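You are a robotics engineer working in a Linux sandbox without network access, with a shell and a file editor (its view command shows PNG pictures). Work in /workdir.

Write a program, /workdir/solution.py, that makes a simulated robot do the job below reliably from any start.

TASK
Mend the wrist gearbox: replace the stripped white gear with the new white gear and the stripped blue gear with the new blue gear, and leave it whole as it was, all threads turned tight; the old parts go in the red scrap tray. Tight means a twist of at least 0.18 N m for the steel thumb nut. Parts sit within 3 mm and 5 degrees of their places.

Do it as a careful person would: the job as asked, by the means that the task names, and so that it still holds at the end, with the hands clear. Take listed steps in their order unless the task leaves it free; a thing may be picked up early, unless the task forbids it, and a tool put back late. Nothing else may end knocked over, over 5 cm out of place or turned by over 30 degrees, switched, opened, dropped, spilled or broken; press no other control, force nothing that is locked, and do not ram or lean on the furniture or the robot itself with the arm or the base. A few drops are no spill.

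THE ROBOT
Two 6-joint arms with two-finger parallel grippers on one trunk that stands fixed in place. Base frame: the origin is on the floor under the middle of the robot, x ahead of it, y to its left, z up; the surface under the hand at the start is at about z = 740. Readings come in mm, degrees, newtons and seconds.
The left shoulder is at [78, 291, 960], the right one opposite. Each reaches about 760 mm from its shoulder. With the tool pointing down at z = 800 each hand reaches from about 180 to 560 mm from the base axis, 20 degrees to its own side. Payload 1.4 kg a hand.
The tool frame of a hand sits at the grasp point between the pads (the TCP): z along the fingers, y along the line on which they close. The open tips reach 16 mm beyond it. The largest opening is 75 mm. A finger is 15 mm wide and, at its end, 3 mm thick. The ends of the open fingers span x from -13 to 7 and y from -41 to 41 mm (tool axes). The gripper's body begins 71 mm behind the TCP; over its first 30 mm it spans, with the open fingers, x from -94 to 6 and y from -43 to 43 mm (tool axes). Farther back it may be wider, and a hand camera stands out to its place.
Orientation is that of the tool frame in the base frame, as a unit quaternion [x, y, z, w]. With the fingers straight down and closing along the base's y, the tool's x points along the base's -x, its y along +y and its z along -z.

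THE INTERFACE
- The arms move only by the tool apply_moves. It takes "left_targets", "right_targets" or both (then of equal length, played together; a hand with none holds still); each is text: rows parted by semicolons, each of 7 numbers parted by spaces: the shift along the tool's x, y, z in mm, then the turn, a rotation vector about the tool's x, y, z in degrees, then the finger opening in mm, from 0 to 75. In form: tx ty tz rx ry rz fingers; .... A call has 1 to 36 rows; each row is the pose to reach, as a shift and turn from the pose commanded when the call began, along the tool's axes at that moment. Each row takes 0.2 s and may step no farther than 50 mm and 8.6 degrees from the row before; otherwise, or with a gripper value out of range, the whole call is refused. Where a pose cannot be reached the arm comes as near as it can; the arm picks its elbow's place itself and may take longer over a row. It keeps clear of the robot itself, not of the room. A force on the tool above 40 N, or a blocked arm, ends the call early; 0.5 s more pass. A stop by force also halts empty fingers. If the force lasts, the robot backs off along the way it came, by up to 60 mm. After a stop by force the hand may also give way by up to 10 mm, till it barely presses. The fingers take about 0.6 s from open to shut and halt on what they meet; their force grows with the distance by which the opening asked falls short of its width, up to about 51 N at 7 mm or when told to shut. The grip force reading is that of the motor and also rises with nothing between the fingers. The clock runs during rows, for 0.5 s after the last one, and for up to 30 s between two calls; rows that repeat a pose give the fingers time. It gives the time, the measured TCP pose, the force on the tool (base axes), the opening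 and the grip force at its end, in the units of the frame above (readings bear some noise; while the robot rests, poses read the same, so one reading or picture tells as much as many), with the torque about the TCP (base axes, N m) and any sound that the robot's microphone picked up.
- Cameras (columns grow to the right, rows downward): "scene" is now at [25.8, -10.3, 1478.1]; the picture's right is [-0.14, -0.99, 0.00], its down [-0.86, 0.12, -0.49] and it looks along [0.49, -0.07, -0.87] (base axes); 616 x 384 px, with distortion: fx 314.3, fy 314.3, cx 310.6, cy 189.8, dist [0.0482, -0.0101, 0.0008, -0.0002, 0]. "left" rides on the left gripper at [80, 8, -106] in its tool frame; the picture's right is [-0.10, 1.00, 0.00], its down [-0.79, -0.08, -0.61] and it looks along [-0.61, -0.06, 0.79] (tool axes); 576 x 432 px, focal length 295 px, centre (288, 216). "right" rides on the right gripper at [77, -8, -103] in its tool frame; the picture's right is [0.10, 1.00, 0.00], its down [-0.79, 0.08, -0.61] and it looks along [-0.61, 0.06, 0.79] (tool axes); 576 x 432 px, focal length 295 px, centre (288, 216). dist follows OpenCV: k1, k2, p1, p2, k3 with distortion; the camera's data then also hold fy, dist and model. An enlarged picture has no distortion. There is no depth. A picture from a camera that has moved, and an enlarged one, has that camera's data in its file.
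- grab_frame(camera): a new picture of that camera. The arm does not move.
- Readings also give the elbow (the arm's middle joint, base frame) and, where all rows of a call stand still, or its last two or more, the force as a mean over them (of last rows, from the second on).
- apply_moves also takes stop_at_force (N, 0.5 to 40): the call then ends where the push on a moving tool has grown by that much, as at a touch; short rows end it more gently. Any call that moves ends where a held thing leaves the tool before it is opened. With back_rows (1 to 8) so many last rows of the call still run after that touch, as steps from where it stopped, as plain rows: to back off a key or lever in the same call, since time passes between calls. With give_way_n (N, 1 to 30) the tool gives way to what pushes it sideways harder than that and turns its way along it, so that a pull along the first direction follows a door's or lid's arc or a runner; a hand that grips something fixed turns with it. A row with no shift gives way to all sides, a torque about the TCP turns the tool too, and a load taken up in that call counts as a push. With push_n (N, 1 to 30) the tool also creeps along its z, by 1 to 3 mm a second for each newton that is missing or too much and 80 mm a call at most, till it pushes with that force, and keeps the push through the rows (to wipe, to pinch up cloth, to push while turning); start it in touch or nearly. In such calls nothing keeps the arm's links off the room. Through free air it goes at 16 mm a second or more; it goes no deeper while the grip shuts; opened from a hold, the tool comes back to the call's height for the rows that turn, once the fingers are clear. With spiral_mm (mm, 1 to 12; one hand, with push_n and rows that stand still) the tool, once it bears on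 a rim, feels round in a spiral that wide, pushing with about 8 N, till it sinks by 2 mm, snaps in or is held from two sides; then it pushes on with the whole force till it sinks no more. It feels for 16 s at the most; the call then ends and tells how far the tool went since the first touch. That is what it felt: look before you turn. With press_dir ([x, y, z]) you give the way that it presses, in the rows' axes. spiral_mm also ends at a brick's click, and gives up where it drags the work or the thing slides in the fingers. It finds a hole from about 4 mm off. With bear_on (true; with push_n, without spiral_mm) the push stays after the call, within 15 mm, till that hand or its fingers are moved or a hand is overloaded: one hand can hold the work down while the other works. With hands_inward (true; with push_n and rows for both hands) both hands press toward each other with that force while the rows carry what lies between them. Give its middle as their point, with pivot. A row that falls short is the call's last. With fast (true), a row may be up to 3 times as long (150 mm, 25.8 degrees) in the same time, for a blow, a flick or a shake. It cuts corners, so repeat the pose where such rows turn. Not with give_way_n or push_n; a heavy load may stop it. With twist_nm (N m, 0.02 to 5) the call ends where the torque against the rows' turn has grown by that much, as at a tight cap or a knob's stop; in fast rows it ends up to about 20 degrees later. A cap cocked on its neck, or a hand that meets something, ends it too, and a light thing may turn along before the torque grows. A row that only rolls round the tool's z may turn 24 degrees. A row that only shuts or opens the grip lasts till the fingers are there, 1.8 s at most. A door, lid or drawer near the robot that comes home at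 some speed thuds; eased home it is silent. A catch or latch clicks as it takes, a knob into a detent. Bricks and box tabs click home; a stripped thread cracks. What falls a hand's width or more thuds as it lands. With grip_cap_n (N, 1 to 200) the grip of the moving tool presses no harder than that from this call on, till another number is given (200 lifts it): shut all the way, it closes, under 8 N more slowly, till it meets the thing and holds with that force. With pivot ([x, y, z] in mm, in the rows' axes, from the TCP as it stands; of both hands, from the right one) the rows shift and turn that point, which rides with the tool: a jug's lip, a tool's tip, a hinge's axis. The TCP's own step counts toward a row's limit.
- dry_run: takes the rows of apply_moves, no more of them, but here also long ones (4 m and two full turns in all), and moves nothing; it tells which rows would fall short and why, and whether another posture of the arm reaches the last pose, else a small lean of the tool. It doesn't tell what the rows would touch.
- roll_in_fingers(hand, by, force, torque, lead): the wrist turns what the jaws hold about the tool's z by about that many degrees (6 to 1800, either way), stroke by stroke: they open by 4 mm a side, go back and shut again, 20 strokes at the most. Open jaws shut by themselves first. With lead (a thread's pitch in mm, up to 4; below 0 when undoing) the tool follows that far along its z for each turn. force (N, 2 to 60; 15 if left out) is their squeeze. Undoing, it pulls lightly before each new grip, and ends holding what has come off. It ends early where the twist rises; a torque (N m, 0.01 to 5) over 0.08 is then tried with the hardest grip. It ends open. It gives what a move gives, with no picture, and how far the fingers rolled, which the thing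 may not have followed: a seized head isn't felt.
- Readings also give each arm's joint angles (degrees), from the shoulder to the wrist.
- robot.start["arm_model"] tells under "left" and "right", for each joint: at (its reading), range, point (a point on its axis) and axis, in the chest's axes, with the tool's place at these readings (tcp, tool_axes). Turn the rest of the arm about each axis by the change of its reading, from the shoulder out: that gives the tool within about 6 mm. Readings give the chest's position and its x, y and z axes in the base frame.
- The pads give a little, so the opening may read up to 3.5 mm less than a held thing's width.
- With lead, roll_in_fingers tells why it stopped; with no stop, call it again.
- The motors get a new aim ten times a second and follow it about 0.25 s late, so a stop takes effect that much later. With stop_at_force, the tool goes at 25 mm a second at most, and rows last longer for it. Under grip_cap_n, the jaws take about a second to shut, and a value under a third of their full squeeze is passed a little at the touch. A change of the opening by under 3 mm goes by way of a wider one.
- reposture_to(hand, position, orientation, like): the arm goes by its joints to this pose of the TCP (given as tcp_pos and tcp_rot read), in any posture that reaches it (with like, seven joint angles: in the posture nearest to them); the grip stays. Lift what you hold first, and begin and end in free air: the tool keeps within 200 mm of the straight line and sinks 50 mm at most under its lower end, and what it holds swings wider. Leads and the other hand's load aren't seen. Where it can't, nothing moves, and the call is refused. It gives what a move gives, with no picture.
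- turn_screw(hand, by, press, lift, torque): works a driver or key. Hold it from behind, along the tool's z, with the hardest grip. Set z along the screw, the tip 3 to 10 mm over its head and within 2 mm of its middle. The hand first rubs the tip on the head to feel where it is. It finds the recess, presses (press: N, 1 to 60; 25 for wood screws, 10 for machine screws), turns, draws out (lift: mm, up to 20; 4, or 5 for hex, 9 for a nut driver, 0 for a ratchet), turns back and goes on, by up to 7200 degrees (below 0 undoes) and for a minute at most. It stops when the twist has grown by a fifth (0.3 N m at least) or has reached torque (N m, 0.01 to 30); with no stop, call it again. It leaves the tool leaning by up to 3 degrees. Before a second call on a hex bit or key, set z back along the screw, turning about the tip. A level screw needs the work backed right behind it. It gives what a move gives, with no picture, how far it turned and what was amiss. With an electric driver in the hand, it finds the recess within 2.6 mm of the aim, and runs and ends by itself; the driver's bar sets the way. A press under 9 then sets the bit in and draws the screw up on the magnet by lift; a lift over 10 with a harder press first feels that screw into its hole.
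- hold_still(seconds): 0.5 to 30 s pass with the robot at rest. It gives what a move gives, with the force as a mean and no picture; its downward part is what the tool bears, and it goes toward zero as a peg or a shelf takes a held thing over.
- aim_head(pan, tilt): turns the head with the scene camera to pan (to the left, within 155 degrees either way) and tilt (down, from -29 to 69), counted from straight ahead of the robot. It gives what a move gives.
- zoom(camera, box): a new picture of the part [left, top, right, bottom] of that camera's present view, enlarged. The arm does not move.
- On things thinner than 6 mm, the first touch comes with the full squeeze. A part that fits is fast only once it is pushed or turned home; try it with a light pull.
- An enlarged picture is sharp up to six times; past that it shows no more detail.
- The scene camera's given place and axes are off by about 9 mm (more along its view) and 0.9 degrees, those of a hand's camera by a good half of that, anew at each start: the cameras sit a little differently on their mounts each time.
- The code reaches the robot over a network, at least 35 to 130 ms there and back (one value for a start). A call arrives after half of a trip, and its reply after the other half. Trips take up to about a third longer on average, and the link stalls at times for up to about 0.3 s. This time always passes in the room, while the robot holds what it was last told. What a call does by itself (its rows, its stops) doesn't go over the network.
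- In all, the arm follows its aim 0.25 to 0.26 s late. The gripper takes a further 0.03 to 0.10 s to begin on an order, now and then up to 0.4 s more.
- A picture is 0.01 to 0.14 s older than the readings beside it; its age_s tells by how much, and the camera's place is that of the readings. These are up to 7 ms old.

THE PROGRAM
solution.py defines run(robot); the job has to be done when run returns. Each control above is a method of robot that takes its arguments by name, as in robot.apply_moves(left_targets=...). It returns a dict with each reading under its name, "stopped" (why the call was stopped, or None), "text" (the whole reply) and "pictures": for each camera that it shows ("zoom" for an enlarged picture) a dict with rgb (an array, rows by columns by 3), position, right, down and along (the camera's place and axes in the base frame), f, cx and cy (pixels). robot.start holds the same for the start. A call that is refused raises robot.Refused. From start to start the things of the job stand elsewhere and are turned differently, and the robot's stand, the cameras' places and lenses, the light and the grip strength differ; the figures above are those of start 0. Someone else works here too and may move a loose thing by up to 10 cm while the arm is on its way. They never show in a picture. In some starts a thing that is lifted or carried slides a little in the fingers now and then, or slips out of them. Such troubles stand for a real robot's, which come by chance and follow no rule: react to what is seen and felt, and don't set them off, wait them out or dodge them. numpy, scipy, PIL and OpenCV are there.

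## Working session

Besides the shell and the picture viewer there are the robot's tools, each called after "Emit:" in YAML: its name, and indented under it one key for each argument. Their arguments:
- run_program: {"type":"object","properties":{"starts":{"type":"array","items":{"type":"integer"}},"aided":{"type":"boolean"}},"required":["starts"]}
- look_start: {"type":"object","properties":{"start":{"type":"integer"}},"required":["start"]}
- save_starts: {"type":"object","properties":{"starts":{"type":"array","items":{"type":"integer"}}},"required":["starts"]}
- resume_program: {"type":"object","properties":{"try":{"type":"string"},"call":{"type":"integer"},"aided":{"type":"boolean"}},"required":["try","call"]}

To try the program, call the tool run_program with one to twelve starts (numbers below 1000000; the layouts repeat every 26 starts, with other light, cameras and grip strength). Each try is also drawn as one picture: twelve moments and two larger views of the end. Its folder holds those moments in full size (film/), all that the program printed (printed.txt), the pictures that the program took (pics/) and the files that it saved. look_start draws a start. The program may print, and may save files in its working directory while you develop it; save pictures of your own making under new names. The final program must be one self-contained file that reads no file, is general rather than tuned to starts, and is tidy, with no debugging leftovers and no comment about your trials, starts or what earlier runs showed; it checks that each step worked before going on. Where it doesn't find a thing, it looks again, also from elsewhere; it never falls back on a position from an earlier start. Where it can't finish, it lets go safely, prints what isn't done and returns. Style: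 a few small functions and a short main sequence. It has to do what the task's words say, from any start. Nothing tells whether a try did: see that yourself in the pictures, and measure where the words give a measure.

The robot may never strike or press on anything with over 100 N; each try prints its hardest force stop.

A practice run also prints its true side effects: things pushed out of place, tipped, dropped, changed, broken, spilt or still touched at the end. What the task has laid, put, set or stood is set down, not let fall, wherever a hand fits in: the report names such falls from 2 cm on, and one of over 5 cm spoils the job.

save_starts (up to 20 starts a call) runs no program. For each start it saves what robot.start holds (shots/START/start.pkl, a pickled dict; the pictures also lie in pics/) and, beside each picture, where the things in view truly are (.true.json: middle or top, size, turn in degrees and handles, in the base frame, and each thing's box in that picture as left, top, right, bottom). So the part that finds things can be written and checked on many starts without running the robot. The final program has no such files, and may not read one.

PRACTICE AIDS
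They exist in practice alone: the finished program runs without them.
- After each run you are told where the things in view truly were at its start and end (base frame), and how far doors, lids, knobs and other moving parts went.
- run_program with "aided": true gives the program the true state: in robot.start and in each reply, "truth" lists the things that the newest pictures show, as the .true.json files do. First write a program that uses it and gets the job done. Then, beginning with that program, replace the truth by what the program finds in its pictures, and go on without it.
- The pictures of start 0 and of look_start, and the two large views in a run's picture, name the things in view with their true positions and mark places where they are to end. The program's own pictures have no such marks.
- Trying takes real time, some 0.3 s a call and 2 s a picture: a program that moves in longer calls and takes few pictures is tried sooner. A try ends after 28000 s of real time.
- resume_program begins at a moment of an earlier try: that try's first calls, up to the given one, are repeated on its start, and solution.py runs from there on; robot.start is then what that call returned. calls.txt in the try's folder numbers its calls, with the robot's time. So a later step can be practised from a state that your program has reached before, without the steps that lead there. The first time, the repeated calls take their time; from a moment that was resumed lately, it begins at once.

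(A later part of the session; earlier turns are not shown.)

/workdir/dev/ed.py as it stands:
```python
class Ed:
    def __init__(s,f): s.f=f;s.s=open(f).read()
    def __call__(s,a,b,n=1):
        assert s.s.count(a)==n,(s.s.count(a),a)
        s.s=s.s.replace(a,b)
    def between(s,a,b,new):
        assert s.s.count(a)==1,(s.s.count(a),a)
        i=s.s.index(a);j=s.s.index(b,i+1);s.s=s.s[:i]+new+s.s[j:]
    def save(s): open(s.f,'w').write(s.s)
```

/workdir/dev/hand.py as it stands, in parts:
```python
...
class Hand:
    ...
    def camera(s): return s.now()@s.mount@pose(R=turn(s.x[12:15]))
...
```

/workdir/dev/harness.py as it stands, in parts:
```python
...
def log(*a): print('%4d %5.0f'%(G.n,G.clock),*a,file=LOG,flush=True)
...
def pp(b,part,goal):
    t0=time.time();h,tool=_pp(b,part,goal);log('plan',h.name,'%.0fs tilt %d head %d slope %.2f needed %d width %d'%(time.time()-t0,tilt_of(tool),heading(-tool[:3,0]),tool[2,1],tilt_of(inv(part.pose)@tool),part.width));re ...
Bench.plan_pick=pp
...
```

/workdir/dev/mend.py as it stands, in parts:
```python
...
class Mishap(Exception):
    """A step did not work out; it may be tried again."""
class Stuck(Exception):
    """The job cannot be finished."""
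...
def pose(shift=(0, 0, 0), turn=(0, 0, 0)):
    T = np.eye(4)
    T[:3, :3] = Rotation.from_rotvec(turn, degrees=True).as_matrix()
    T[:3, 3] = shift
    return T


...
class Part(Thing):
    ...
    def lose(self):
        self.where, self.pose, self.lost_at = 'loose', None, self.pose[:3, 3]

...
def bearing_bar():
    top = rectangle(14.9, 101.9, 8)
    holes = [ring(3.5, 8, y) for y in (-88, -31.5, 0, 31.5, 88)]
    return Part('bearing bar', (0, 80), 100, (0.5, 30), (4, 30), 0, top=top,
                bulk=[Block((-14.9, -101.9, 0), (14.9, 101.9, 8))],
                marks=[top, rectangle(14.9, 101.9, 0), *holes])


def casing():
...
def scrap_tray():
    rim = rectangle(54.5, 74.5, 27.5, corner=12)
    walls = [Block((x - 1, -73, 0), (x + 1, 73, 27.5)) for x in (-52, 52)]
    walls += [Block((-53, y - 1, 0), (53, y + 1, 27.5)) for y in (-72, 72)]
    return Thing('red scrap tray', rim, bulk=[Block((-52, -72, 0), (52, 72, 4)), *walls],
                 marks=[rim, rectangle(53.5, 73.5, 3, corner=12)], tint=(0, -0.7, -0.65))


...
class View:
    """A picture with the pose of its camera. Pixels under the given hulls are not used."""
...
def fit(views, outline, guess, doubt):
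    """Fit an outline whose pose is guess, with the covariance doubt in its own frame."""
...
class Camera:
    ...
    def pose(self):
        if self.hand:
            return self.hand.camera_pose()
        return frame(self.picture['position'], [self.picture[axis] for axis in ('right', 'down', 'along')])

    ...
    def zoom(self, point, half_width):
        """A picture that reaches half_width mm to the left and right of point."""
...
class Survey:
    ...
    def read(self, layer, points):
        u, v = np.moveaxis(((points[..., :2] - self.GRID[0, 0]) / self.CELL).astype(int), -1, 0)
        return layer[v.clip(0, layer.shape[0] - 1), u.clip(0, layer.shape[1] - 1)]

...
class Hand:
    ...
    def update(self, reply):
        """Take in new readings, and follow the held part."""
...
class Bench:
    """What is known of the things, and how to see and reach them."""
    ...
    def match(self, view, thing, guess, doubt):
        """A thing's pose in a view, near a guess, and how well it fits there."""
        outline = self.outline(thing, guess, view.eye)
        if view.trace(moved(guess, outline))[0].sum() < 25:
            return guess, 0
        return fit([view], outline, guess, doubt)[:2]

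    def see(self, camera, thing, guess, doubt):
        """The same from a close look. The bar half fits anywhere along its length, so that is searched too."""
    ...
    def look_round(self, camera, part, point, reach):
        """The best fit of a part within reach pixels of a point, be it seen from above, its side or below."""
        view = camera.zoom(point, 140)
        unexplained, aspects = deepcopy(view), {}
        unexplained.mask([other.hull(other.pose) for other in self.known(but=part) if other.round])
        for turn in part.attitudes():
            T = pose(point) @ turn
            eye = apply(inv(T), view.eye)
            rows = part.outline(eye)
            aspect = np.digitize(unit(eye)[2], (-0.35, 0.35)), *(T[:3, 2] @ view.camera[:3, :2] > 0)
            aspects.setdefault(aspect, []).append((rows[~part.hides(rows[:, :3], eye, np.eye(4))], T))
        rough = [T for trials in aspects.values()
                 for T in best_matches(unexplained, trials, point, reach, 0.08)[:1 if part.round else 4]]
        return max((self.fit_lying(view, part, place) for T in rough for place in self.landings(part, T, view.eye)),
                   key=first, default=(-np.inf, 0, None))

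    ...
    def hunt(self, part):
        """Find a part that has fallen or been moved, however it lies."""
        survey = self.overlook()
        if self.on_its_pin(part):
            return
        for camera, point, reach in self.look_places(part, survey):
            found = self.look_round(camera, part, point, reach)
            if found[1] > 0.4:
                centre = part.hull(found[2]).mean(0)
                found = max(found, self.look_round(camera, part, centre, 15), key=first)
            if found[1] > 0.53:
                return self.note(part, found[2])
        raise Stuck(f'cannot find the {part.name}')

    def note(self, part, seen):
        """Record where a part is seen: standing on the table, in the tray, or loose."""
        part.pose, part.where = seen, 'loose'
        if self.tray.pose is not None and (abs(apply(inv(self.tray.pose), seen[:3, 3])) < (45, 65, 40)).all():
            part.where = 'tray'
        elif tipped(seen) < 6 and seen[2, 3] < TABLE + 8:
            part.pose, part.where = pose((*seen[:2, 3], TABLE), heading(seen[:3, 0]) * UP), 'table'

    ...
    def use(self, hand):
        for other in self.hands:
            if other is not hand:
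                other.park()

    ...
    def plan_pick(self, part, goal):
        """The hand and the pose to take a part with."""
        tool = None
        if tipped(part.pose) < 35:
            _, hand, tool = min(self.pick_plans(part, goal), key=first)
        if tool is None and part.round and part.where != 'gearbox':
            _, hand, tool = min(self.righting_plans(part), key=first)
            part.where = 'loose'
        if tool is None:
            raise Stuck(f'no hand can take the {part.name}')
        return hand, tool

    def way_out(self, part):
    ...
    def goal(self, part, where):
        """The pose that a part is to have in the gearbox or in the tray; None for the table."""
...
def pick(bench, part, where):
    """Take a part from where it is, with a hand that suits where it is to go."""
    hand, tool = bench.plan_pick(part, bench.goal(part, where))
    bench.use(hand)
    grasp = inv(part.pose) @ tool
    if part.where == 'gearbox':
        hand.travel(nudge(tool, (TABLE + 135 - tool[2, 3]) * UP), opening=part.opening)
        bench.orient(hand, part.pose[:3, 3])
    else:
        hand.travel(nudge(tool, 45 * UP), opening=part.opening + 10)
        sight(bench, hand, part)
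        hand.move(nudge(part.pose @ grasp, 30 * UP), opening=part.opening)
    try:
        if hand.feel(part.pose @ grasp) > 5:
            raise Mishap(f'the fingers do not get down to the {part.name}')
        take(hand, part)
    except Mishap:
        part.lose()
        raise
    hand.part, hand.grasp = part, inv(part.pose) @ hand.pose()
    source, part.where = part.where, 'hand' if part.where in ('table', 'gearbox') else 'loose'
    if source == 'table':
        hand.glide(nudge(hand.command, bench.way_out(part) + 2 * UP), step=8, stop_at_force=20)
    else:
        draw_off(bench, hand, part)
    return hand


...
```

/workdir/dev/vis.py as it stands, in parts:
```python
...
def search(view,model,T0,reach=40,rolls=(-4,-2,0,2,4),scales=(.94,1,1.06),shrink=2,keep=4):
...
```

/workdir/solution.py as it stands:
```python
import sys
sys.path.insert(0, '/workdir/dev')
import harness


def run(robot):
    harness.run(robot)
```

```bash
cd /workdir; python3 - <<'E'
import glob,re
hs={}
for lg in sorted(glob.glob('runs/0[2-4]*/log.txt')):
    L=open(lg).read().split('\n')
    for i,l in enumerate(L):
        if '> release' in l and 'gearbox' in l:
            for m in L[i+1:i+8]:
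                r=re.search(r'see (?:left|right) (.*?) (\d\.\d\d) \[(.*?)\]',m)
                if r:
                    z=float(r[3].split()[2]);n=r[1].replace('left ','').replace('right ','')
                    base={'thumb nut':834,'bearing bar':820,'brass gear':799,'new blue gear':790,'new white gear':781}[n]
                    hs.setdefault(n,[]).append(round(z-base,1));break
for n,v in hs.items(): print(n,sorted(v))
E
cat > /tmp/e.py <<'E'
from ed import Ed
rep=Ed('/workdir/dev/mend.py')
rep('''        view = camera.zoom(point, 140)
''','''        view = camera.zoom(point, max(140, part.size * (1 + reach / 60)))
''')
rep('''        """Find a part that has fallen or been moved, however it lies."""''',
'''        """Find a part that has fallen or been moved, however it lies. A fit out of all reach may be false."""''')
rep('''            if found[1] > 0.53:
                return self.note(part, found[2])
        raise Stuck(f'cannot find the {part.name}')
''','''            if found[1] > 0.53:
                self.note(part, found[2])
                if part.where == 'tray' or self.plan_pick(part, None)[1] is not None:
                    return
                part.pose = None
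        raise Stuck(f'cannot find the {part.name} within reach')
''')
rep('''        """The hand and the pose to take a part with."""
        tool = None
''','''        """The hand and the pose to take a part with; no pose where there is none."""
        hand = tool = None
''')
rep('''            part.where = 'loose'
        if tool is None:
            raise Stuck(f'no hand can take the {part.name}')
        return hand, tool
''','''            part.where = 'loose'
        return hand, tool
''')
rep('''    hand, tool = bench.plan_pick(part, bench.goal(part, where))
    bench.use(hand)
''','''    hand, tool = bench.plan_pick(part, bench.goal(part, where))
    if tool is None:
        part.lose()
        raise Mishap(f'no hand can take the {part.name}')
    bench.use(hand)
''')
rep.save()
E
PYTHONPATH=dev python3 /tmp/e.py
sed -i "s/    t0=time.time();h,tool=_pp(b,part,goal);log/    t0=time.time();h,tool=_pp(b,part,goal)\n    if tool is None: log('no plan');return h,tool\n    log/" dev/harness.py; grep -n -A4 "^def pp" dev/harness.py | cut -c1-100
```

```text
new white gear [-0.2, -0.2, 0.0, 0.0, 0.0, 0.1, 0.3, 0.3, 0.3, 0.3, 0.5, 0.5, 0.5, 0.6, 0.6, 0.6, 0.6, 0.7, 0.7, 0.7, 0.8, 0.8]
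new blue gear [-2.2, -0.6, 0.0, 0.0, 0.1, 0.1, 0.1, 0.2, 0.3, 0.3, 0.4, 0.4, 0.4, 0.4, 0.4, 0.7, 0.7, 0.7, 0.9, 0.9, 1.0]
brass gear [-1.0, -0.4, -0.4, -0.3, -0.2, -0.1, -0.1, 0.0, 0.0, 0.1, 0.1, 0.1, 0.1, 0.2, 0.2, 0.2, 0.3, 0.3, 0.3, 0.3, 0.3, 0.4, 0.7]
bearing bar [-1.3, -1.3, -1.1, -0.9, -0.9, -0.7, -0.7, -0.6, -0.6, -0.4, -0.4, -0.3, -0.3, -0.3, -0.2, 0.2, 0.3, 0.3, 0.5, 0.5, 1.0, 2.5]
thumb nut [-1.1, -0.8, -0.6, -0.6, -0.4, -0.3, -0.1, 0.0, 0.1, 0.2, 0.2, 0.2, 0.3, 0.3, 0.3, 0.3, 0.3, 0.4, 0.4, 0.4, 0.4, 0.4, 0.5, 0.5, 0.5, 0.5, 0.5, 0.5, 0.5, 0.6, 0.6, 0.6, 0.7, 0.7, 0.7, 0.8, 0.8, 0.9, 1.0, 1.0, 1.1, 1.2, 1.4, 3.7]
129:def pp(b,part,goal):
130-    t0=time.time();h,tool=_pp(b,part,goal)
131-    if tool is None: log('no plan');return h,tool
132-    log('plan',h.name,'%.0fs tilt %d head %d slope %.2f needed %d width %d'%(time.time()-t0,tilt
133-Bench.plan_pick=pp
```

Emit:
resume_program:
  try: "045_start1240"
  call: 371
  aided: true

```text
start 1240: the program ran to its end; ended at 811 s after 101 calls; force stops 0; side effects: none; picture: runs/048_start1240/film.png
truly, at the start (base frame, mm): white gear middle [452.0, 104.0, 759.0], turned 108.0 degrees; blue gear middle [575.0, 241.0, 755.0], turned -177.0 degrees; brass gear middle [490.0, -182.0, 809.0], turned -90.0 degrees; bearing bar middle [490.0, -150.0, 824.0], turned -90.0 degrees; steel thumb nut middle [490.0, -62.0, 835.0], turned -90.0 degrees; steel thumb nut middle [490.0, -238.0, 835.0], turned -90.0 degrees; stripped white gear middle [490.0, -118.0, 800.0], turned -90.0 degrees; stripped blue gear middle [490.0, -150.0, 804.0], turned -90.0 degrees; red scrap tray top [490.0, -440.0, 744.0], turned -90.0 degrees; red scrap tray middle [490.0, -440.0, 754.0], turned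 -90.0 degrees
truly, at the end (base frame, mm): white gear middle [490.0, -118.0, 800.0], turned 90.0 degrees; blue gear middle [490.0, -150.0, 804.0], turned 174.0 degrees; brass gear middle [490.0, -182.0, 809.0], turned -101.0 degrees; bearing bar middle [490.0, -151.0, 824.0], turned -90.0 degrees; steel thumb nut middle [385.0, -74.0, 747.0], turned 67.0 degrees; steel thumb nut middle [326.0, -75.0, 747.0], turned 140.0 degrees; stripped blue gear middle [491.0, -409.0, 759.0], turned -124.0 degrees; red scrap tray top [490.0, -440.0, 744.0], turned -90.0 degrees; leaflet middle [700.0, -188.0, 873.0], turned -80.0 degrees; red scrap tray middle [490.0, -440.0, 754.0], turned -90.0 degrees
394 the left camera does not make out the gearbox
398 the left camera does not make out the gearbox
412 the right camera does not make out the gearbox
472 done
```

```bash
cd /workdir; grep -v "  \. \|START" runs/048_start1240/log.txt | sed -n '/STEP 12/,$p' | cut -c1-170
```

```text
 420   729 ==== STEP 12 fit the bearing bar real 119
 420   729 > hunt bearing bar
 426   735 see scene bearing bar 0.18 [ 510.1 -162.4  824.1] lean [-0.7 -2.7] d [ 4.1 -5.3  4.1 -0.8 -2.7  3.4] est-true [  4.9 -62.2  -1.9]
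 427   735 look_round scene bearing bar [534.7 -37.2] 11s 0.86 [499.9 -98.8 833.3] tip 8 est-true [-5.6  1.9  7.3]
 428   735 look_round scene bearing bar [499.6 -98.2] 15s 0.86 [501.8 -99.1 830.8] tip 8 est-true [-3.7  1.7  4.7]
 428   735 note bearing bar loose tip 8 [([489.0, -93.0, 830.0], 8)]
 428   735 plan right 0s tilt 14 head 89 slope -0.07 needed 22 width 30
 428   735 > pick bearing bar gearbox
 428   735 plan right 1s tilt 14 head 89 slope -0.07 needed 22 width 30
 432   759 see right bearing bar 0.80 [ 502.8 -101.   824.3] lean [-8.5 -3.8] d [ 1.  -1.9 -6.5 -0.4 -0.1  0.1] est-true [-2.7 -0.2 -1.8]
 435   764 > draw_off right bearing bar
 436   766 < draw_off bearing bar to seat [-3.8 55.6 24.8 -8.7 -3.5 -1.2]
 436   766 > put right gearbox
 436   766 > lay_aside right
 436   766 > set_down right
 441   772 see right bearing bar 0.85 [400.3  79.  784.7] lean [-0.3  1. ] d [-0.4  0.2  0.5  0.1  1.  -0. ] est-true [-3.7 -0.3  0.7]
 442   776 > release right loose
 446   779 see right bearing bar 0.89 [397.8  80.3 741.1] lean [-0.1  0.7] d [-1.   1.3 -0.2  0.1 -0.1  0.1] est-true [-6.3  1.9  1.1]
 446   779 note bearing bar table tip 0 [([387.0, 85.0, 744.0], 0)]
 446   779 > pick bearing bar gearbox
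 446   779 plan right 1s tilt 22 head 89 slope 0.00 needed 22 width 30
 452   787 see right bearing bar 0.85 [399.3  78.3 740.7] lean [-0.3 -1.1] d [ 1.5 -2.   0.7 -0.3 -1.1 -0.2] est-true [-5.  -0.   0.7]
 456   792 > put right gearbox
 456   792 > install right
 461   798 see right bearing bar 0.83 [ 456.4 -158.2  858. ] lean [-0.5  0.1] d [-0.   0.3 -0.2 -0.2  0.   0.1] est-true [-2.6  1.8  0. ]
 463   798 orient right 0.66 d [ 1.5  0.5  0.4  0.3 -0.5  0.1] off [15.8 -8.6 -0.1  0.9  2.3  0.4]
 464   801 > line_up right
 467   804 < line_up bearing bar to seat [-0.4  0.  21.1  0.1  0.1 -0.1]
 467   804 > slide_on right
 468   807 < slide_on bearing bar to seat [-1.2 -0.5 -0.9  0.4 -0.2 -0.1]
 468   807 > release right gearbox
 472   811 see right bearing bar 0.77 [ 505.9 -157.3  820.1] lean [ 0.2 -0.5] d [ 1.1  0.4  1.  -0.2 -0.2 -0.2] est-true [-0.2  0.8  0.1]
 472   811 PRINT done
 472   811 end real 262
```

```bash
cd /workdir; cat > /tmp/barsee.py <<'E'
import sys,json,glob,gzip,pickle,re,time
sys.path.insert(0,'/workdir/dev')
from mend import *
def load(f):
    vs,outline,guess,doubt=pickle.load(gzip.open(f))
    out=[]
    for d in vs:
        v=View.__new__(View);v.__dict__.update(d);v.image=cv2.GaussianBlur(d['raw'].astype(np.float32),(0,0),0.8);out.append(v)
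    return out,outline,guess,doubt
rows=[]
for lg in sorted(glob.glob('/workdir/runs/*/log.txt')):
    for l in open(lg):
        m=re.match(r'\s*(\d+)\s+\d+ see (left|right) bearing bar (\S+)',l)
        if m:
            f=lg[:-7]+'ov/%04d.pkl.gz'%int(m[1])
            if glob.glob(f): rows.append(f)
b=Bench.__new__(Bench);b.box,b.tray,b.bar=casing(),scrap_tray(),bearing_bar();b.parts=[b.bar]
rng=np.random.default_rng(int(sys.argv[1]));k=0
for f in rows[int(sys.argv[1])::2]:
    try: vs,outline,guess,doubt=load(f)
    except Exception: continue
    if np.ndim(doubt)!=1 or doubt[0] not in (9,2): continue
    k+=1
    if k>14: break
    T,s,_=fit(vs,outline,guess,doubt)
    class C:
        def zoom(s,*a): return vs[0]
    res=[];t0=time.time()
    for _ in range(3):
        d=(rng.uniform(-20,20)*(doubt[0]==9),rng.uniform(-100,100)*(1 if doubt[0]==9 else .6),0)
        T2,s2=b.see(C(),b.bar,T@pose(d),doubt)
        e=norm((inv(T)@T2)[:3,3])
        res.append('(%3.0f,%4.0f) %.2f e%.0f%s'%(*d[:2],s2,e,' FALSE' if e>4 and s2>.42 else ''))
    print(f[14:26],doubt[0],'%.2f'%s,' | '.join(res),'%.0fs'%((time.time()-t0)/3),flush=True)
E
export OMP_NUM_THREADS=1; python3 /tmp/barsee.py 0 > /tmp/o0 & python3 /tmp/barsee.py 1 > /tmp/o1; wait; cat /tmp/o0 /tmp/o1
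```

```text
022_start1/o 2 0.76 (  0, -28) 0.76 e0 | ( -0, -58) 0.76 e0 | (  0,  50) 0.76 e0 8s
022_start1/o 9 0.84 (  4,  46) 0.84 e0 | (  2,  87) 0.84 e0 | ( 13, -99) 0.84 e0 7s
022_start3/o 2 0.89 (  0, -56) 0.88 e0 | (  0, -39) 0.89 e0 | (  0,   5) 0.89 e0 5s
022_start4/o 2 0.86 ( -0,  -9) 0.78 e1 | ( -0, -45) 0.86 e0 | (  0,  18) 0.86 e0 5s
022_start4/o 9 0.86 (  5, -23) 0.86 e0 | ( 20,  96) 0.28 e72 | (  7,  30) 0.86 e0 3s
022_start57/ 2 0.86 (  0, -13) 0.86 e0 | ( -0,  27) 0.86 e0 | (  0, -23) 0.86 e0 7s
022_start6/o 2 0.86 ( -0,  47) 0.86 e0 | (  0, -17) 0.87 e0 | (  0, -21) 0.86 e0 8s
022_start6/o 9 0.91 (  4, -32) 0.91 e0 | ( -4,  78) 0.91 e0 | (-11,  25) 0.91 e0 8s
022_start68/ 2 0.88 ( -0,  40) 0.88 e0 | (  0, -31) 0.88 e0 | (  0, -53) 0.88 e0 8s
025_start12/ 2 0.85 ( -0, -42) 0.81 e1 | ( -0,  36) 0.85 e0 | ( -0, -54) 0.85 e0 7s
025_start12/ 9 0.88 ( -4, -60) 0.86 e1 | (-16,  16) 0.86 e1 | ( -8,  34) 0.85 e1 5s
025_start12/ 2 0.87 ( -0,  53) 0.87 e0 | ( -0, -47) 0.86 e0 | (  0,  51) 0.87 e0 8s
025_start19/ 2 0.80 ( -0,  55) 0.80 e0 | ( -0,  -9) 0.80 e0 | (  0,  59) 0.81 e0 8s
025_start19/ 9 0.77 ( 18,  -8) 0.77 e0 | ( 10,  -1) 0.77 e0 | (  1,  57) 0.76 e0 3s
022_start1/o 2 0.71 (  0,  54) 0.71 e0 | ( -0,  54) 0.71 e1 | ( -0,  -9) 0.70 e1 7s
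022_start17/ 2 0.87 (  0, -11) 0.88 e0 | (  0, -57) 0.88 e0 | (  0,   5) 0.88 e0 5s
022_start19/ 2 0.83 ( -0,  35) 0.84 e0 | ( -0,  -6) 0.83 e0 | ( -0, -12) 0.84 e0 5s
022_start3/o 2 0.86 ( -0, -29) 0.86 e0 | (  0, -26) 0.86 e0 | ( -0,  58) 0.86 e0 8s
022_start3/o 9 0.90 ( 18,  45) 0.89 e0 | (  2, -45) 0.90 e0 | (-14,  94) 0.90 e0 8s
022_start4/o 2 0.86 (  0, -46) 0.86 e0 | (  0,  33) 0.86 e0 | (  0,  50) 0.86 e0 8s
022_start57/ 2 0.89 ( -0,   3) 0.89 e0 | ( -0, -53) 0.89 e0 | (  0,  42) 0.89 e0 6s
022_start57/ 9 0.87 (  4, -48) 0.87 e0 | ( 14,   2) 0.87 e0 | (  0,  51) 0.87 e0 5s
022_start6/o 2 0.81 ( -0,  38) 0.82 e1 | (  0,  34) 0.82 e1 | ( -0,  36) 0.83 e1 9s
022_start68/ 2 0.91 ( -0, -50) 0.91 e0 | (  0,  43) 0.91 e0 | (  0,  -3) 0.90 e0 4s
022_start68/ 9 0.88 ( -9, -99) 0.11 e96 | (  6,  44) 0.88 e0 | ( 13, -44) 0.84 e0 5s
025_start12/ 9 0.85 (-11,  28) 0.84 e0 | ( 12,  93) 0.86 e0 | (-14,  -4) 0.83 e1 5s
025_start19/ 9 0.76 ( 16, -15) 0.76 e0 | (  4, -95) 0.76 e0 | (  7,  84) 0.76 e0 6s
027_start14/ 2 0.89 (  0,  46) 0.89 e0 | (  0, -31) 0.89 e0 | (  0, -35) 0.89 e0 8s
```

```bash
cd /workdir; echo '{}' > dev/cfg.json; awk 'length>120' dev/mend.py | wc -l; python3 -m pyflakes dev/mend.py 2>&1 | head; python3 -c "import ast;ast.parse(open('dev/mend.py').read())"; cp dev/mend.py dev/mend_v8.py; cp dev/mend.py solution.py; diff dev/mend_v7.py dev/mend.py | grep '^>'
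```

```text
0
python3.13: No module named pyflakes
>     def match(self, view, thing, guess, doubt):
>         """A thing's pose in a view, near a guess, and how well it fits there."""
>     def see(self, camera, thing, guess, doubt):
>         """The same from a close look. The bar half fits anywhere along its length, so that is searched too."""
>         view = camera.zoom(apply(guess, thing.height / 2 * UP), 1.3 * thing.size + 2.5 * doubt[0] + 15)
>         seen, score = self.match(view, thing, guess, doubt)
>         if thing is self.bar and 0.3 < score < 0.75:
>             wider = np.maximum(doubt, [0, 9, 0, 0, 0, 0])
>             others = [self.match(view, thing, seen @ pose((0, y, 0)), wider) for y in range(-110, 111, 20)]
>             return max((seen, score), *others, key=lambda fitted: fitted[1] + 0.05 * (fitted[0] is seen))
>         return seen, score
> 
>             if thing.round and any(norm(gap(other.pose, guess)[:3]) < 20 for other in self.known(but=thing)):
>         view = camera.zoom(point, max(140, part.size * (1 + reach / 60)))
>         """Find a part that has fallen or been moved, however it lies. A fit out of all reach may be false."""
>                 self.note(part, found[2])
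>                 if part.where == 'tray' or self.plan_pick(part, None)[1] is not None:
>                     return
>                 part.pose = None
>         raise Stuck(f'cannot find the {part.name} within reach')
>         """The hand and the pose to take a part with; no pose where there is none."""
>         hand = tool = None
>         part.lose()
>     change = twist(inv(part.pose) @ seen)
>     seen = seen @ spin(-change[5] * part.round)
>     if norm(change[:3]) > 25:
>         raise Mishap(f'the {part.name} has been moved')
>     if tool is None:
>         part.lose()
>         raise Mishap(f'no hand can take the {part.name}')
>         sight(bench, hand, part)
>         hand.move(nudge(part.pose @ grasp, 30 * UP), opening=part.opening)
>     """See, from a little way back or else with the head, that the tray is still there."""
>     back, before = unit(tool[:3, 0] * [1, 1, 0]), bench.tray.pose
>     seen, score = bench.see(hand.camera, bench.tray, before, [10, 10, 4, 1.5, 1.5, 3])
>     if score > 0.68:
>         bench.shift(bench.tray, pose((*seen[:2, 3], TABLE), heading(seen[:3, 0]) * UP))
>     else:
>     if norm(gap(bench.tray.pose, before)) > 25:
>         raise Mishap('the tray has been moved')
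```

Emit:
run_program:
  starts: [1240,1405,1433,1461,1488,1516,1544,1573,1600,1628,1655,1683]

```text
start 1240: the program ran to its end; ended at 942 s after 488 calls; force stops 0; side effects: none; picture: runs/049_start1240/film.png
truly, at the start (base frame, mm): white gear middle [452.0, 104.0, 759.0], turned 108.0 degrees; blue gear middle [575.0, 241.0, 755.0], turned -177.0 degrees; brass gear middle [490.0, -182.0, 809.0], turned -90.0 degrees; bearing bar middle [490.0, -150.0, 824.0], turned -90.0 degrees; steel thumb nut middle [490.0, -62.0, 835.0], turned -90.0 degrees; steel thumb nut middle [490.0, -238.0, 835.0], turned -90.0 degrees; stripped white gear middle [490.0, -118.0, 800.0], turned -90.0 degrees; stripped blue gear middle [490.0, -150.0, 804.0], turned -90.0 degrees; red scrap tray top [490.0, -440.0, 744.0], turned -90.0 degrees; red scrap tray middle [490.0, -440.0, 754.0], turned -90.0 degrees
truly, at the end (base frame, mm): white gear middle [490.0, -118.0, 800.0], turned 92.0 degrees; blue gear middle [490.0, -150.0, 805.0], turned 158.0 degrees; brass gear middle [490.0, -182.0, 809.0], turned -90.0 degrees; bearing bar middle [490.0, -150.0, 824.0], turned -90.0 degrees; steel thumb nut middle [490.0, -62.0, 835.0], turned 31.0 degrees; steel thumb nut middle [490.0, -238.0, 835.0], turned 46.0 degrees; stripped white gear middle [491.0, -473.0, 763.0], turned -118.0 degrees; stripped blue gear middle [490.0, -409.0, 759.0], turned -124.0 degrees; red scrap tray top [490.0, -440.0, 744.0], turned -90.0 degrees; red scrap tray middle [490.0, -440.0, 754.0], turned -90.0 degrees
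The left thumb nut is down on the bar and tight: 0.47 N m read.
The right thumb nut is down on the bar and tight: 0.47 N m read.
The gearbox is mended.

start 1405: the program ran to its end; ended at 863 s after 474 calls; force stops 0; side effects: none; picture: runs/049_start1405/film.png
truly, at the start (base frame, mm): white gear middle [398.0, 24.0, 759.0], turned -134.0 degrees; blue gear middle [575.0, -83.0, 755.0], turned 101.0 degrees; brass gear middle [490.0, -132.0, 809.0], turned -90.0 degrees; bearing bar middle [490.0, -100.0, 824.0], turned -90.0 degrees; steel thumb nut middle [490.0, -12.0, 835.0], turned -90.0 degrees; steel thumb nut middle [490.0, -188.0, 835.0], turned -90.0 degrees; stripped white gear middle [490.0, -69.0, 800.0], turned -90.0 degrees; stripped blue gear middle [490.0, -100.0, 804.0], turned -90.0 degrees; red scrap tray top [490.0, -390.0, 744.0], turned -90.0 degrees; red scrap tray middle [490.0, -390.0, 754.0], turned -90.0 degrees
truly, at the end (base frame, mm): white gear middle [490.0, -69.0, 800.0], turned -148.0 degrees; blue gear middle [490.0, -100.0, 804.0], turned 87.0 degrees; brass gear middle [490.0, -132.0, 809.0], turned -89.0 degrees; bearing bar middle [490.0, -100.0, 824.0], turned -90.0 degrees; steel thumb nut middle [490.0, -12.0, 835.0], turned 32.0 degrees; steel thumb nut middle [490.0, -188.0, 835.0], turned 53.0 degrees; stripped white gear middle [492.0, -422.0, 763.0], turned -119.0 degrees; stripped blue gear middle [490.0, -359.0, 759.0], turned -108.0 degrees; red scrap tray top [490.0, -390.0, 744.0], turned -90.0 degrees; red scrap tray middle [490.0, -390.0, 754.0], turned -90.0 degrees
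The left thumb nut is down on the bar and tight: 0.52 N m read.
The right thumb nut is down on the bar and tight: 0.47 N m read.
The gearbox is mended.

start 1433: the program ran to its end; ended at 1012 s after 522 calls; force stops 0; side effects: none; picture: runs/049_start1433/film.png
truly, at the start (base frame, mm): white gear middle [515.0, 283.0, 759.0], turned 161.0 degrees; blue gear middle [367.0, 131.0, 755.0], turned 6.0 degrees; brass gear middle [490.0, 18.0, 809.0], turned -90.0 degrees; bearing bar middle [490.0, 50.0, 824.0], turned -90.0 degrees; steel thumb nut middle [490.0, 138.0, 835.0], turned -90.0 degrees; steel thumb nut middle [490.0, -38.0, 835.0], turned -90.0 degrees; stripped white gear middle [490.0, 81.0, 800.0], turned -90.0 degrees; stripped blue gear middle [490.0, 50.0, 804.0], turned -90.0 degrees; red scrap tray top [490.0, -240.0, 744.0], turned -90.0 degrees; red scrap tray middle [490.0, -240.0, 754.0], turned -90.0 degrees
truly, at the end (base frame, mm): white gear middle [490.0, 81.0, 800.0], turned 152.0 degrees; blue gear middle [490.0, 50.0, 804.0], turned 52.0 degrees; brass gear middle [490.0, 18.0, 809.0], turned -90.0 degrees; bearing bar middle [490.0, 49.0, 824.0], turned -90.0 degrees; steel thumb nut middle [490.0, 138.0, 835.0], turned 46.0 degrees; steel thumb nut middle [490.0, -38.0, 835.0], turned 52.0 degrees; stripped white gear middle [489.0, -270.0, 763.0], turned -112.0 degrees; stripped blue gear middle [489.0, -212.0, 759.0], turned -89.0 degrees; red scrap tray top [490.0, -240.0, 744.0], turned -90.0 degrees; red scrap tray middle [490.0, -240.0, 754.0], turned -90.0 degrees
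the new white gear slipped out of the fingers
the left arm was stopped: stopped in row 1 (left hand): the held thing left the tool; the commanded pose is now the measured one
The left thumb nut is down on the bar and tight: 0.47 N m read.
the right thumb nut is not where it was
The right thumb nut is down on the bar and tight: 0.47 N m read.
The gearbox is mended.

start 1461: the program ran to its end; ended at 904 s after 481 calls; force stops 0; side effects: none; picture: runs/049_start1461/film.png
truly, at the start (base frame, mm): white gear middle [565.0, 20.0, 759.0], turned 180.0 degrees; blue gear middle [433.0, 227.0, 755.0], turned -168.0 degrees; brass gear middle [490.0, -182.0, 809.0], turned -90.0 degrees; bearing bar middle [490.0, -150.0, 824.0], turned -90.0 degrees; steel thumb nut middle [490.0, -62.0, 835.0], turned -90.0 degrees; steel thumb nut middle [490.0, -238.0, 835.0], turned -90.0 degrees; stripped white gear middle [490.0, -119.0, 800.0], turned -90.0 degrees; stripped blue gear middle [490.0, -150.0, 804.0], turned -90.0 degrees; red scrap tray top [490.0, -440.0, 744.0], turned -90.0 degrees; red scrap tray middle [490.0, -440.0, 754.0], turned -90.0 degrees
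truly, at the end (base frame, mm): white gear middle [490.0, -119.0, 800.0], turned 164.0 degrees; blue gear middle [490.0, -150.0, 804.0], turned 153.0 degrees; brass gear middle [490.0, -182.0, 809.0], turned -76.0 degrees; bearing bar middle [490.0, -150.0, 824.0], turned -90.0 degrees; steel thumb nut middle [490.0, -62.0, 835.0], turned 25.0 degrees; steel thumb nut middle [490.0, -238.0, 835.0], turned 45.0 degrees; stripped white gear middle [490.0, -469.0, 763.0], turned -120.0 degrees; stripped blue gear middle [488.0, -410.0, 759.0], turned -123.0 degrees; red scrap tray top [490.0, -440.0, 744.0], turned -90.0 degrees; red scrap tray middle [490.0, -440.0, 754.0], turned -90.0 degrees
The left thumb nut is down on the bar and tight: 0.46 N m read.
The right thumb nut is down on the bar and tight: 0.46 N m read.
The gearbox is mended.

start 1488: the program ran to its end; ended at 967 s after 506 calls; force stops 0; side effects: none; picture: runs/049_start1488/film.png
truly, at the start (base frame, mm): white gear middle [562.0, 266.0, 759.0], turned 156.0 degrees; blue gear middle [588.0, 352.0, 755.0], turned -68.0 degrees; brass gear middle [490.0, 18.0, 809.0], turned -90.0 degrees; bearing bar middle [490.0, 50.0, 824.0], turned -90.0 degrees; steel thumb nut middle [490.0, 138.0, 835.0], turned -90.0 degrees; steel thumb nut middle [490.0, -38.0, 835.0], turned -90.0 degrees; stripped white gear middle [490.0, 81.0, 800.0], turned -90.0 degrees; stripped blue gear middle [490.0, 50.0, 804.0], turned -90.0 degrees; red scrap tray top [490.0, -240.0, 744.0], turned -90.0 degrees; red scrap tray middle [490.0, -240.0, 754.0], turned -90.0 degrees
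truly, at the end (base frame, mm): white gear middle [490.0, 81.0, 800.0], turned 149.0 degrees; blue gear middle [490.0, 50.0, 804.0], turned -78.0 degrees; brass gear middle [490.0, 19.0, 809.0], turned -84.0 degrees; bearing bar middle [490.0, 49.0, 824.0], turned -90.0 degrees; steel thumb nut middle [490.0, 138.0, 835.0], turned 41.0 degrees; steel thumb nut middle [490.0, -38.0, 835.0], turned 23.0 degrees; stripped white gear middle [489.0, -271.0, 763.0], turned -99.0 degrees; stripped blue gear middle [488.0, -210.0, 759.0], turned -87.0 degrees; red scrap tray top [490.0, -240.0, 744.0], turned -90.0 degrees; red scrap tray middle [490.0, -240.0, 754.0], turned -90.0 degrees
the new blue gear is not where it was
The left thumb nut is down on the bar and tight: 0.48 N m read.
The right thumb nut is down on the bar and tight: 0.47 N m read.
The gearbox is mended.

start 1516: the program ran to its end; ended at 1518 s after 702 calls; force stops 0; side effects: none; picture: runs/049_start1516/film.png
truly, at the start (base frame, mm): white gear middle [352.0, -94.0, 759.0], turned 135.0 degrees; blue gear middle [416.0, 302.0, 755.0], turned 67.0 degrees; brass gear middle [490.0, -132.0, 809.0], turned -90.0 degrees; bearing bar middle [490.0, -100.0, 824.0], turned -90.0 degrees; steel thumb nut middle [490.0, -12.0, 835.0], turned -90.0 degrees; steel thumb nut middle [490.0, -188.0, 835.0], turned -90.0 degrees; stripped white gear middle [490.0, -69.0, 800.0], turned -90.0 degrees; stripped blue gear middle [490.0, -100.0, 804.0], turned -90.0 degrees; red scrap tray top [490.0, -390.0, 744.0], turned -90.0 degrees; red scrap tray middle [490.0, -390.0, 754.0], turned -90.0 degrees
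truly, at the end (base frame, mm): white gear middle [490.0, -69.0, 800.0], turned 103.0 degrees; blue gear middle [490.0, -100.0, 804.0], turned 34.0 degrees; brass gear middle [490.0, -132.0, 809.0], turned -90.0 degrees; bearing bar middle [490.0, -101.0, 824.0], turned -90.0 degrees; steel thumb nut middle [490.0, -12.0, 835.0], turned 12.0 degrees; steel thumb nut middle [401.0, -60.0, 753.0], turned -158.0 degrees; stripped white gear middle [489.0, -419.0, 763.0], turned -120.0 degrees; stripped blue gear middle [489.0, -362.0, 759.0], turned -108.0 degrees; red scrap tray top [490.0, -390.0, 744.0], turned -90.0 degrees; red scrap tray middle [490.0, -390.0, 754.0], turned -90.0 degrees
The left thumb nut is down on the bar and tight: 0.51 N m read.
the right thumb nut slipped out of the fingers
the right arm was stopped: stopped in row 1 (right hand): the held thing left the tool; the commanded pose is now the measured one
the fingers do not get down to the right thumb nut
the fingers do not get down to the right thumb nut
the fingers do not get down to the right thumb nut
the fingers do not get down to the right thumb nut
the fingers do not get down to the right thumb nut
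the fingers do not get down to the right thumb nut
the fingers do not get down to the right thumb nut
the fingers do not get down to the right thumb nut
the fingers do not get down to the right thumb nut
the fingers do not get down to the right thumb nut
the fingers do not get down to the right thumb nut
the fingers do not get down to the right thumb nut
the fingers do not get down to the right thumb nut
Stopped: the right thumb nut cannot be brought to the gearbox. Not done: screw the right thumb nut on.

start 1544: the program ran to its end; ended at 896 s after 484 calls; force stops 0; side effects: none; picture: runs/049_start1544/film.png
truly, at the start (base frame, mm): white gear middle [578.0, 236.0, 759.0], turned 122.0 degrees; blue gear middle [484.0, 146.0, 755.0], turned -49.0 degrees; brass gear middle [490.0, -82.0, 809.0], turned -90.0 degrees; bearing bar middle [490.0, -50.0, 824.0], turned -90.0 degrees; steel thumb nut middle [490.0, 38.0, 835.0], turned -90.0 degrees; steel thumb nut middle [490.0, -138.0, 835.0], turned -90.0 degrees; stripped white gear middle [490.0, -19.0, 800.0], turned -90.0 degrees; stripped blue gear middle [490.0, -50.0, 804.0], turned -90.0 degrees; red scrap tray top [490.0, -340.0, 744.0], turned -90.0 degrees; red scrap tray middle [490.0, -340.0, 754.0], turned -90.0 degrees
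truly, at the end (base frame, mm): white gear middle [490.0, -19.0, 800.0], turned 104.0 degrees; blue gear middle [490.0, -50.0, 804.0], turned -34.0 degrees; brass gear middle [490.0, -82.0, 809.0], turned -91.0 degrees; bearing bar middle [490.0, -51.0, 824.0], turned -90.0 degrees; steel thumb nut middle [490.0, 38.0, 835.0], turned 56.0 degrees; steel thumb nut middle [490.0, -138.0, 835.0], turned 31.0 degrees; stripped white gear middle [488.0, -371.0, 763.0], turned -102.0 degrees; stripped blue gear middle [490.0, -310.0, 759.0], turned -107.0 degrees; red scrap tray top [490.0, -340.0, 744.0], turned -90.0 degrees; red scrap tray middle [490.0, -340.0, 754.0], turned -90.0 degrees
The left thumb nut is down on the bar and tight: 0.45 N m read.
The right thumb nut is down on the bar and tight: 0.52 N m read.
The gearbox is mended.

start 1573: the program ran to its end; ended at 889 s after 484 calls; force stops 0; side effects: none; picture: runs/049_start1573/film.png
truly, at the start (base frame, mm): white gear middle [376.0, 135.0, 759.0], turned 57.0 degrees; blue gear middle [424.0, 438.0, 755.0], turned -95.0 degrees; brass gear middle [490.0, 18.0, 809.0], turned -90.0 degrees; bearing bar middle [490.0, 50.0, 824.0], turned -90.0 degrees; steel thumb nut middle [490.0, 138.0, 835.0], turned -90.0 degrees; steel thumb nut middle [490.0, -38.0, 835.0], turned -90.0 degrees; stripped white gear middle [490.0, 81.0, 800.0], turned -90.0 degrees; stripped blue gear middle [490.0, 50.0, 804.0], turned -90.0 degrees; red scrap tray top [490.0, -240.0, 744.0], turned -90.0 degrees; red scrap tray middle [490.0, -240.0, 754.0], turned -90.0 degrees
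truly, at the end (base frame, mm): white gear middle [490.0, 81.0, 800.0], turned 100.0 degrees; blue gear middle [490.0, 50.0, 805.0], turned -115.0 degrees; brass gear middle [490.0, 18.0, 809.0], turned -155.0 degrees; bearing bar middle [490.0, 50.0, 824.0], turned -90.0 degrees; steel thumb nut middle [490.0, 138.0, 835.0], turned 42.0 degrees; steel thumb nut middle [490.0, -38.0, 835.0], turned 161.0 degrees; stripped white gear middle [491.0, -270.0, 763.0], turned -102.0 degrees; stripped blue gear middle [490.0, -209.0, 759.0], turned -89.0 degrees; red scrap tray top [490.0, -240.0, 744.0], turned -90.0 degrees; red scrap tray middle [490.0, -240.0, 754.0], turned -90.0 degrees
The left thumb nut is down on the bar and tight: 0.52 N m read.
The right thumb nut is down on the bar and tight: 0.49 N m read.
The gearbox is mended.

start 1600: the program ran to its end; ended at 934 s after 510 calls; force stops 0; side effects: none; picture: runs/049_start1600/film.png
truly, at the start (base frame, mm): white gear middle [548.0, 160.0, 759.0], turned -65.0 degrees; blue gear middle [460.0, 287.0, 755.0], turned 70.0 degrees; brass gear middle [490.0, -82.0, 809.0], turned -90.0 degrees; bearing bar middle [490.0, -50.0, 824.0], turned -90.0 degrees; steel thumb nut middle [490.0, 38.0, 835.0], turned -90.0 degrees; steel thumb nut middle [490.0, -138.0, 835.0], turned -90.0 degrees; stripped white gear middle [490.0, -19.0, 800.0], turned -90.0 degrees; stripped blue gear middle [490.0, -50.0, 804.0], turned -90.0 degrees; red scrap tray top [490.0, -340.0, 744.0], turned -90.0 degrees; red scrap tray middle [490.0, -340.0, 754.0], turned -90.0 degrees
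truly, at the end (base frame, mm): white gear middle [490.0, -19.0, 800.0], turned -68.0 degrees; blue gear middle [490.0, -50.0, 804.0], turned 60.0 degrees; brass gear middle [490.0, -82.0, 809.0], turned -90.0 degrees; bearing bar middle [490.0, -51.0, 824.0], turned -90.0 degrees; steel thumb nut middle [490.0, 38.0, 835.0], turned 0.0 degrees; steel thumb nut middle [490.0, -138.0, 835.0], turned 53.0 degrees; stripped white gear middle [489.0, -370.0, 763.0], turned -104.0 degrees; stripped blue gear middle [489.0, -311.0, 759.0], turned -110.0 degrees; red scrap tray top [490.0, -340.0, 744.0], turned -90.0 degrees; red scrap tray middle [490.0, -340.0, 754.0], turned -90.0 degrees
The left thumb nut is down on the bar and tight: 0.53 N m read.
The right thumb nut is down on the bar and tight: 0.49 N m read.
The gearbox is mended.

start 1628: the program ran to its end; ended at 951 s after 517 calls; force stops 0; side effects: none; picture: runs/049_start1628/film.png
truly, at the start (base frame, mm): white gear middle [747.0, 54.0, 759.0], turned -3.0 degrees; blue gear middle [638.0, 11.0, 755.0], turned -126.0 degrees; brass gear middle [490.0, -182.0, 809.0], turned -90.0 degrees; bearing bar middle [490.0, -150.0, 824.0], turned -90.0 degrees; steel thumb nut middle [490.0, -62.0, 835.0], turned -90.0 degrees; steel thumb nut middle [490.0, -238.0, 835.0], turned -90.0 degrees; stripped white gear middle [490.0, -119.0, 800.0], turned -90.0 degrees; stripped blue gear middle [490.0, -150.0, 804.0], turned -90.0 degrees; red scrap tray top [490.0, -440.0, 744.0], turned -90.0 degrees; red scrap tray middle [490.0, -440.0, 754.0], turned -90.0 degrees
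truly, at the end (base frame, mm): white gear middle [490.0, -119.0, 800.0], turned -80.0 degrees; blue gear middle [490.0, -150.0, 805.0], turned -127.0 degrees; brass gear middle [490.0, -181.0, 809.0], turned -89.0 degrees; bearing bar middle [490.0, -150.0, 824.0], turned -90.0 degrees; steel thumb nut middle [490.0, -62.0, 835.0], turned 29.0 degrees; steel thumb nut middle [490.0, -238.0, 835.0], turned 49.0 degrees; stripped white gear middle [492.0, -471.0, 763.0], turned -120.0 degrees; stripped blue gear middle [489.0, -411.0, 759.0], turned -108.0 degrees; red scrap tray top [490.0, -440.0, 744.0], turned -90.0 degrees; red scrap tray middle [490.0, -440.0, 754.0], turned -90.0 degrees
The left thumb nut is down on the bar and tight: 0.55 N m read.
The right thumb nut is down on the bar and tight: 0.49 N m read.
The gearbox is mended.

start 1655: the program ran to its end; ended at 898 s after 492 calls; force stops 0; side effects: none; picture: runs/049_start1655/film.png
truly, at the start (base frame, mm): white gear middle [410.0, -33.0, 759.0], turned 103.0 degrees; blue gear middle [592.0, -33.0, 755.0], turned -165.0 degrees; brass gear middle [490.0, -132.0, 809.0], turned -90.0 degrees; bearing bar middle [490.0, -100.0, 824.0], turned -90.0 degrees; steel thumb nut middle [490.0, -12.0, 835.0], turned -90.0 degrees; steel thumb nut middle [490.0, -188.0, 835.0], turned -90.0 degrees; stripped white gear middle [490.0, -69.0, 800.0], turned -90.0 degrees; stripped blue gear middle [490.0, -100.0, 804.0], turned -90.0 degrees; red scrap tray top [490.0, -390.0, 744.0], turned -90.0 degrees; red scrap tray middle [490.0, -390.0, 754.0], turned -90.0 degrees
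truly, at the end (base frame, mm): white gear middle [490.0, -69.0, 800.0], turned 88.0 degrees; blue gear middle [490.0, -100.0, 804.0], turned -148.0 degrees; brass gear middle [490.0, -132.0, 809.0], turned -90.0 degrees; bearing bar middle [490.0, -100.0, 824.0], turned -90.0 degrees; steel thumb nut middle [490.0, -12.0, 835.0], turned 29.0 degrees; steel thumb nut middle [490.0, -188.0, 835.0], turned 57.0 degrees; stripped white gear middle [488.0, -420.0, 763.0], turned -123.0 degrees; stripped blue gear middle [489.0, -361.0, 759.0], turned -111.0 degrees; red scrap tray top [490.0, -390.0, 744.0], turned -90.0 degrees; red scrap tray middle [490.0, -390.0, 754.0], turned -90.0 degrees
The left thumb nut is down on the bar and tight: 0.51 N m read.
The right thumb nut is down on the bar and tight: 0.49 N m read.
The gearbox is mended.

start 1683: the program ran to its end; ended at 1838 s after 408 calls; force stops 0; side effects: none; picture: runs/049_start1683/film.png
truly, at the start (base frame, mm): white gear middle [421.0, 277.0, 759.0], turned 98.0 degrees; blue gear middle [599.0, -116.0, 755.0], turned -165.0 degrees; brass gear middle [490.0, -82.0, 809.0], turned -90.0 degrees; bearing bar middle [490.0, -50.0, 824.0], turned -90.0 degrees; steel thumb nut middle [490.0, 38.0, 835.0], turned -90.0 degrees; steel thumb nut middle [490.0, -138.0, 835.0], turned -90.0 degrees; stripped white gear middle [490.0, -19.0, 800.0], turned -90.0 degrees; stripped blue gear middle [490.0, -50.0, 804.0], turned -90.0 degrees; red scrap tray top [490.0, -340.0, 744.0], turned -90.0 degrees; red scrap tray middle [490.0, -340.0, 754.0], turned -90.0 degrees
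truly, at the end (base frame, mm): white gear middle [421.0, 277.0, 759.0], turned 98.0 degrees; blue gear middle [599.0, -116.0, 755.0], turned -165.0 degrees; brass gear middle [490.0, -82.0, 809.0], turned -90.0 degrees; bearing bar middle [490.0, -50.0, 824.0], turned -90.0 degrees; steel thumb nut middle [438.0, 34.0, 753.0], turned -38.0 degrees; steel thumb nut middle [490.0, -138.0, 835.0], turned -90.0 degrees; stripped white gear middle [490.0, -19.0, 800.0], turned -90.0 degrees; stripped blue gear middle [490.0, -50.0, 804.0], turned -90.0 degrees; red scrap tray top [490.0, -340.0, 744.0], turned -90.0 degrees; red scrap tray middle [490.0, -340.0, 754.0], turned -90.0 degrees
the left thumb nut slipped out of the fingers
the left arm was stopped: stopped in row 3 (left hand): the held thing left the tool; the commanded pose is now the measured one
the fingers do not get down to the left thumb nut
the fingers do not get down to the left thumb nut
the fingers do not get down to the left thumb nut
the fingers do not get down to the left thumb nut
the fingers do not get down to the left thumb nut
the fingers do not get down to the left thumb nut
the fingers do not get down to the left thumb nut
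the fingers do not get down to the left thumb nut
the fingers do not get down to the left thumb nut
the fingers do not get down to the left thumb nut
the fingers do not get down to the left thumb nut
the fingers do not get down to the left thumb nut
the fingers do not get down to the left thumb nut
the fingers do not get down to the left thumb nut
Stopped: the left thumb nut cannot be brought to the table. Not done: lay the left thumb nut aside; unscrew the right thumb nut; lay the right thumb nut aside; take the bearing bar off; take the brass gear off; scrap the stripped blue gear; scrap the stripped white gear; fit the new white gear; fit the new blue gear; fit the brass gear; fit the bearing bar; screw the left thumb nut on; screw the right thumb nut on.
```

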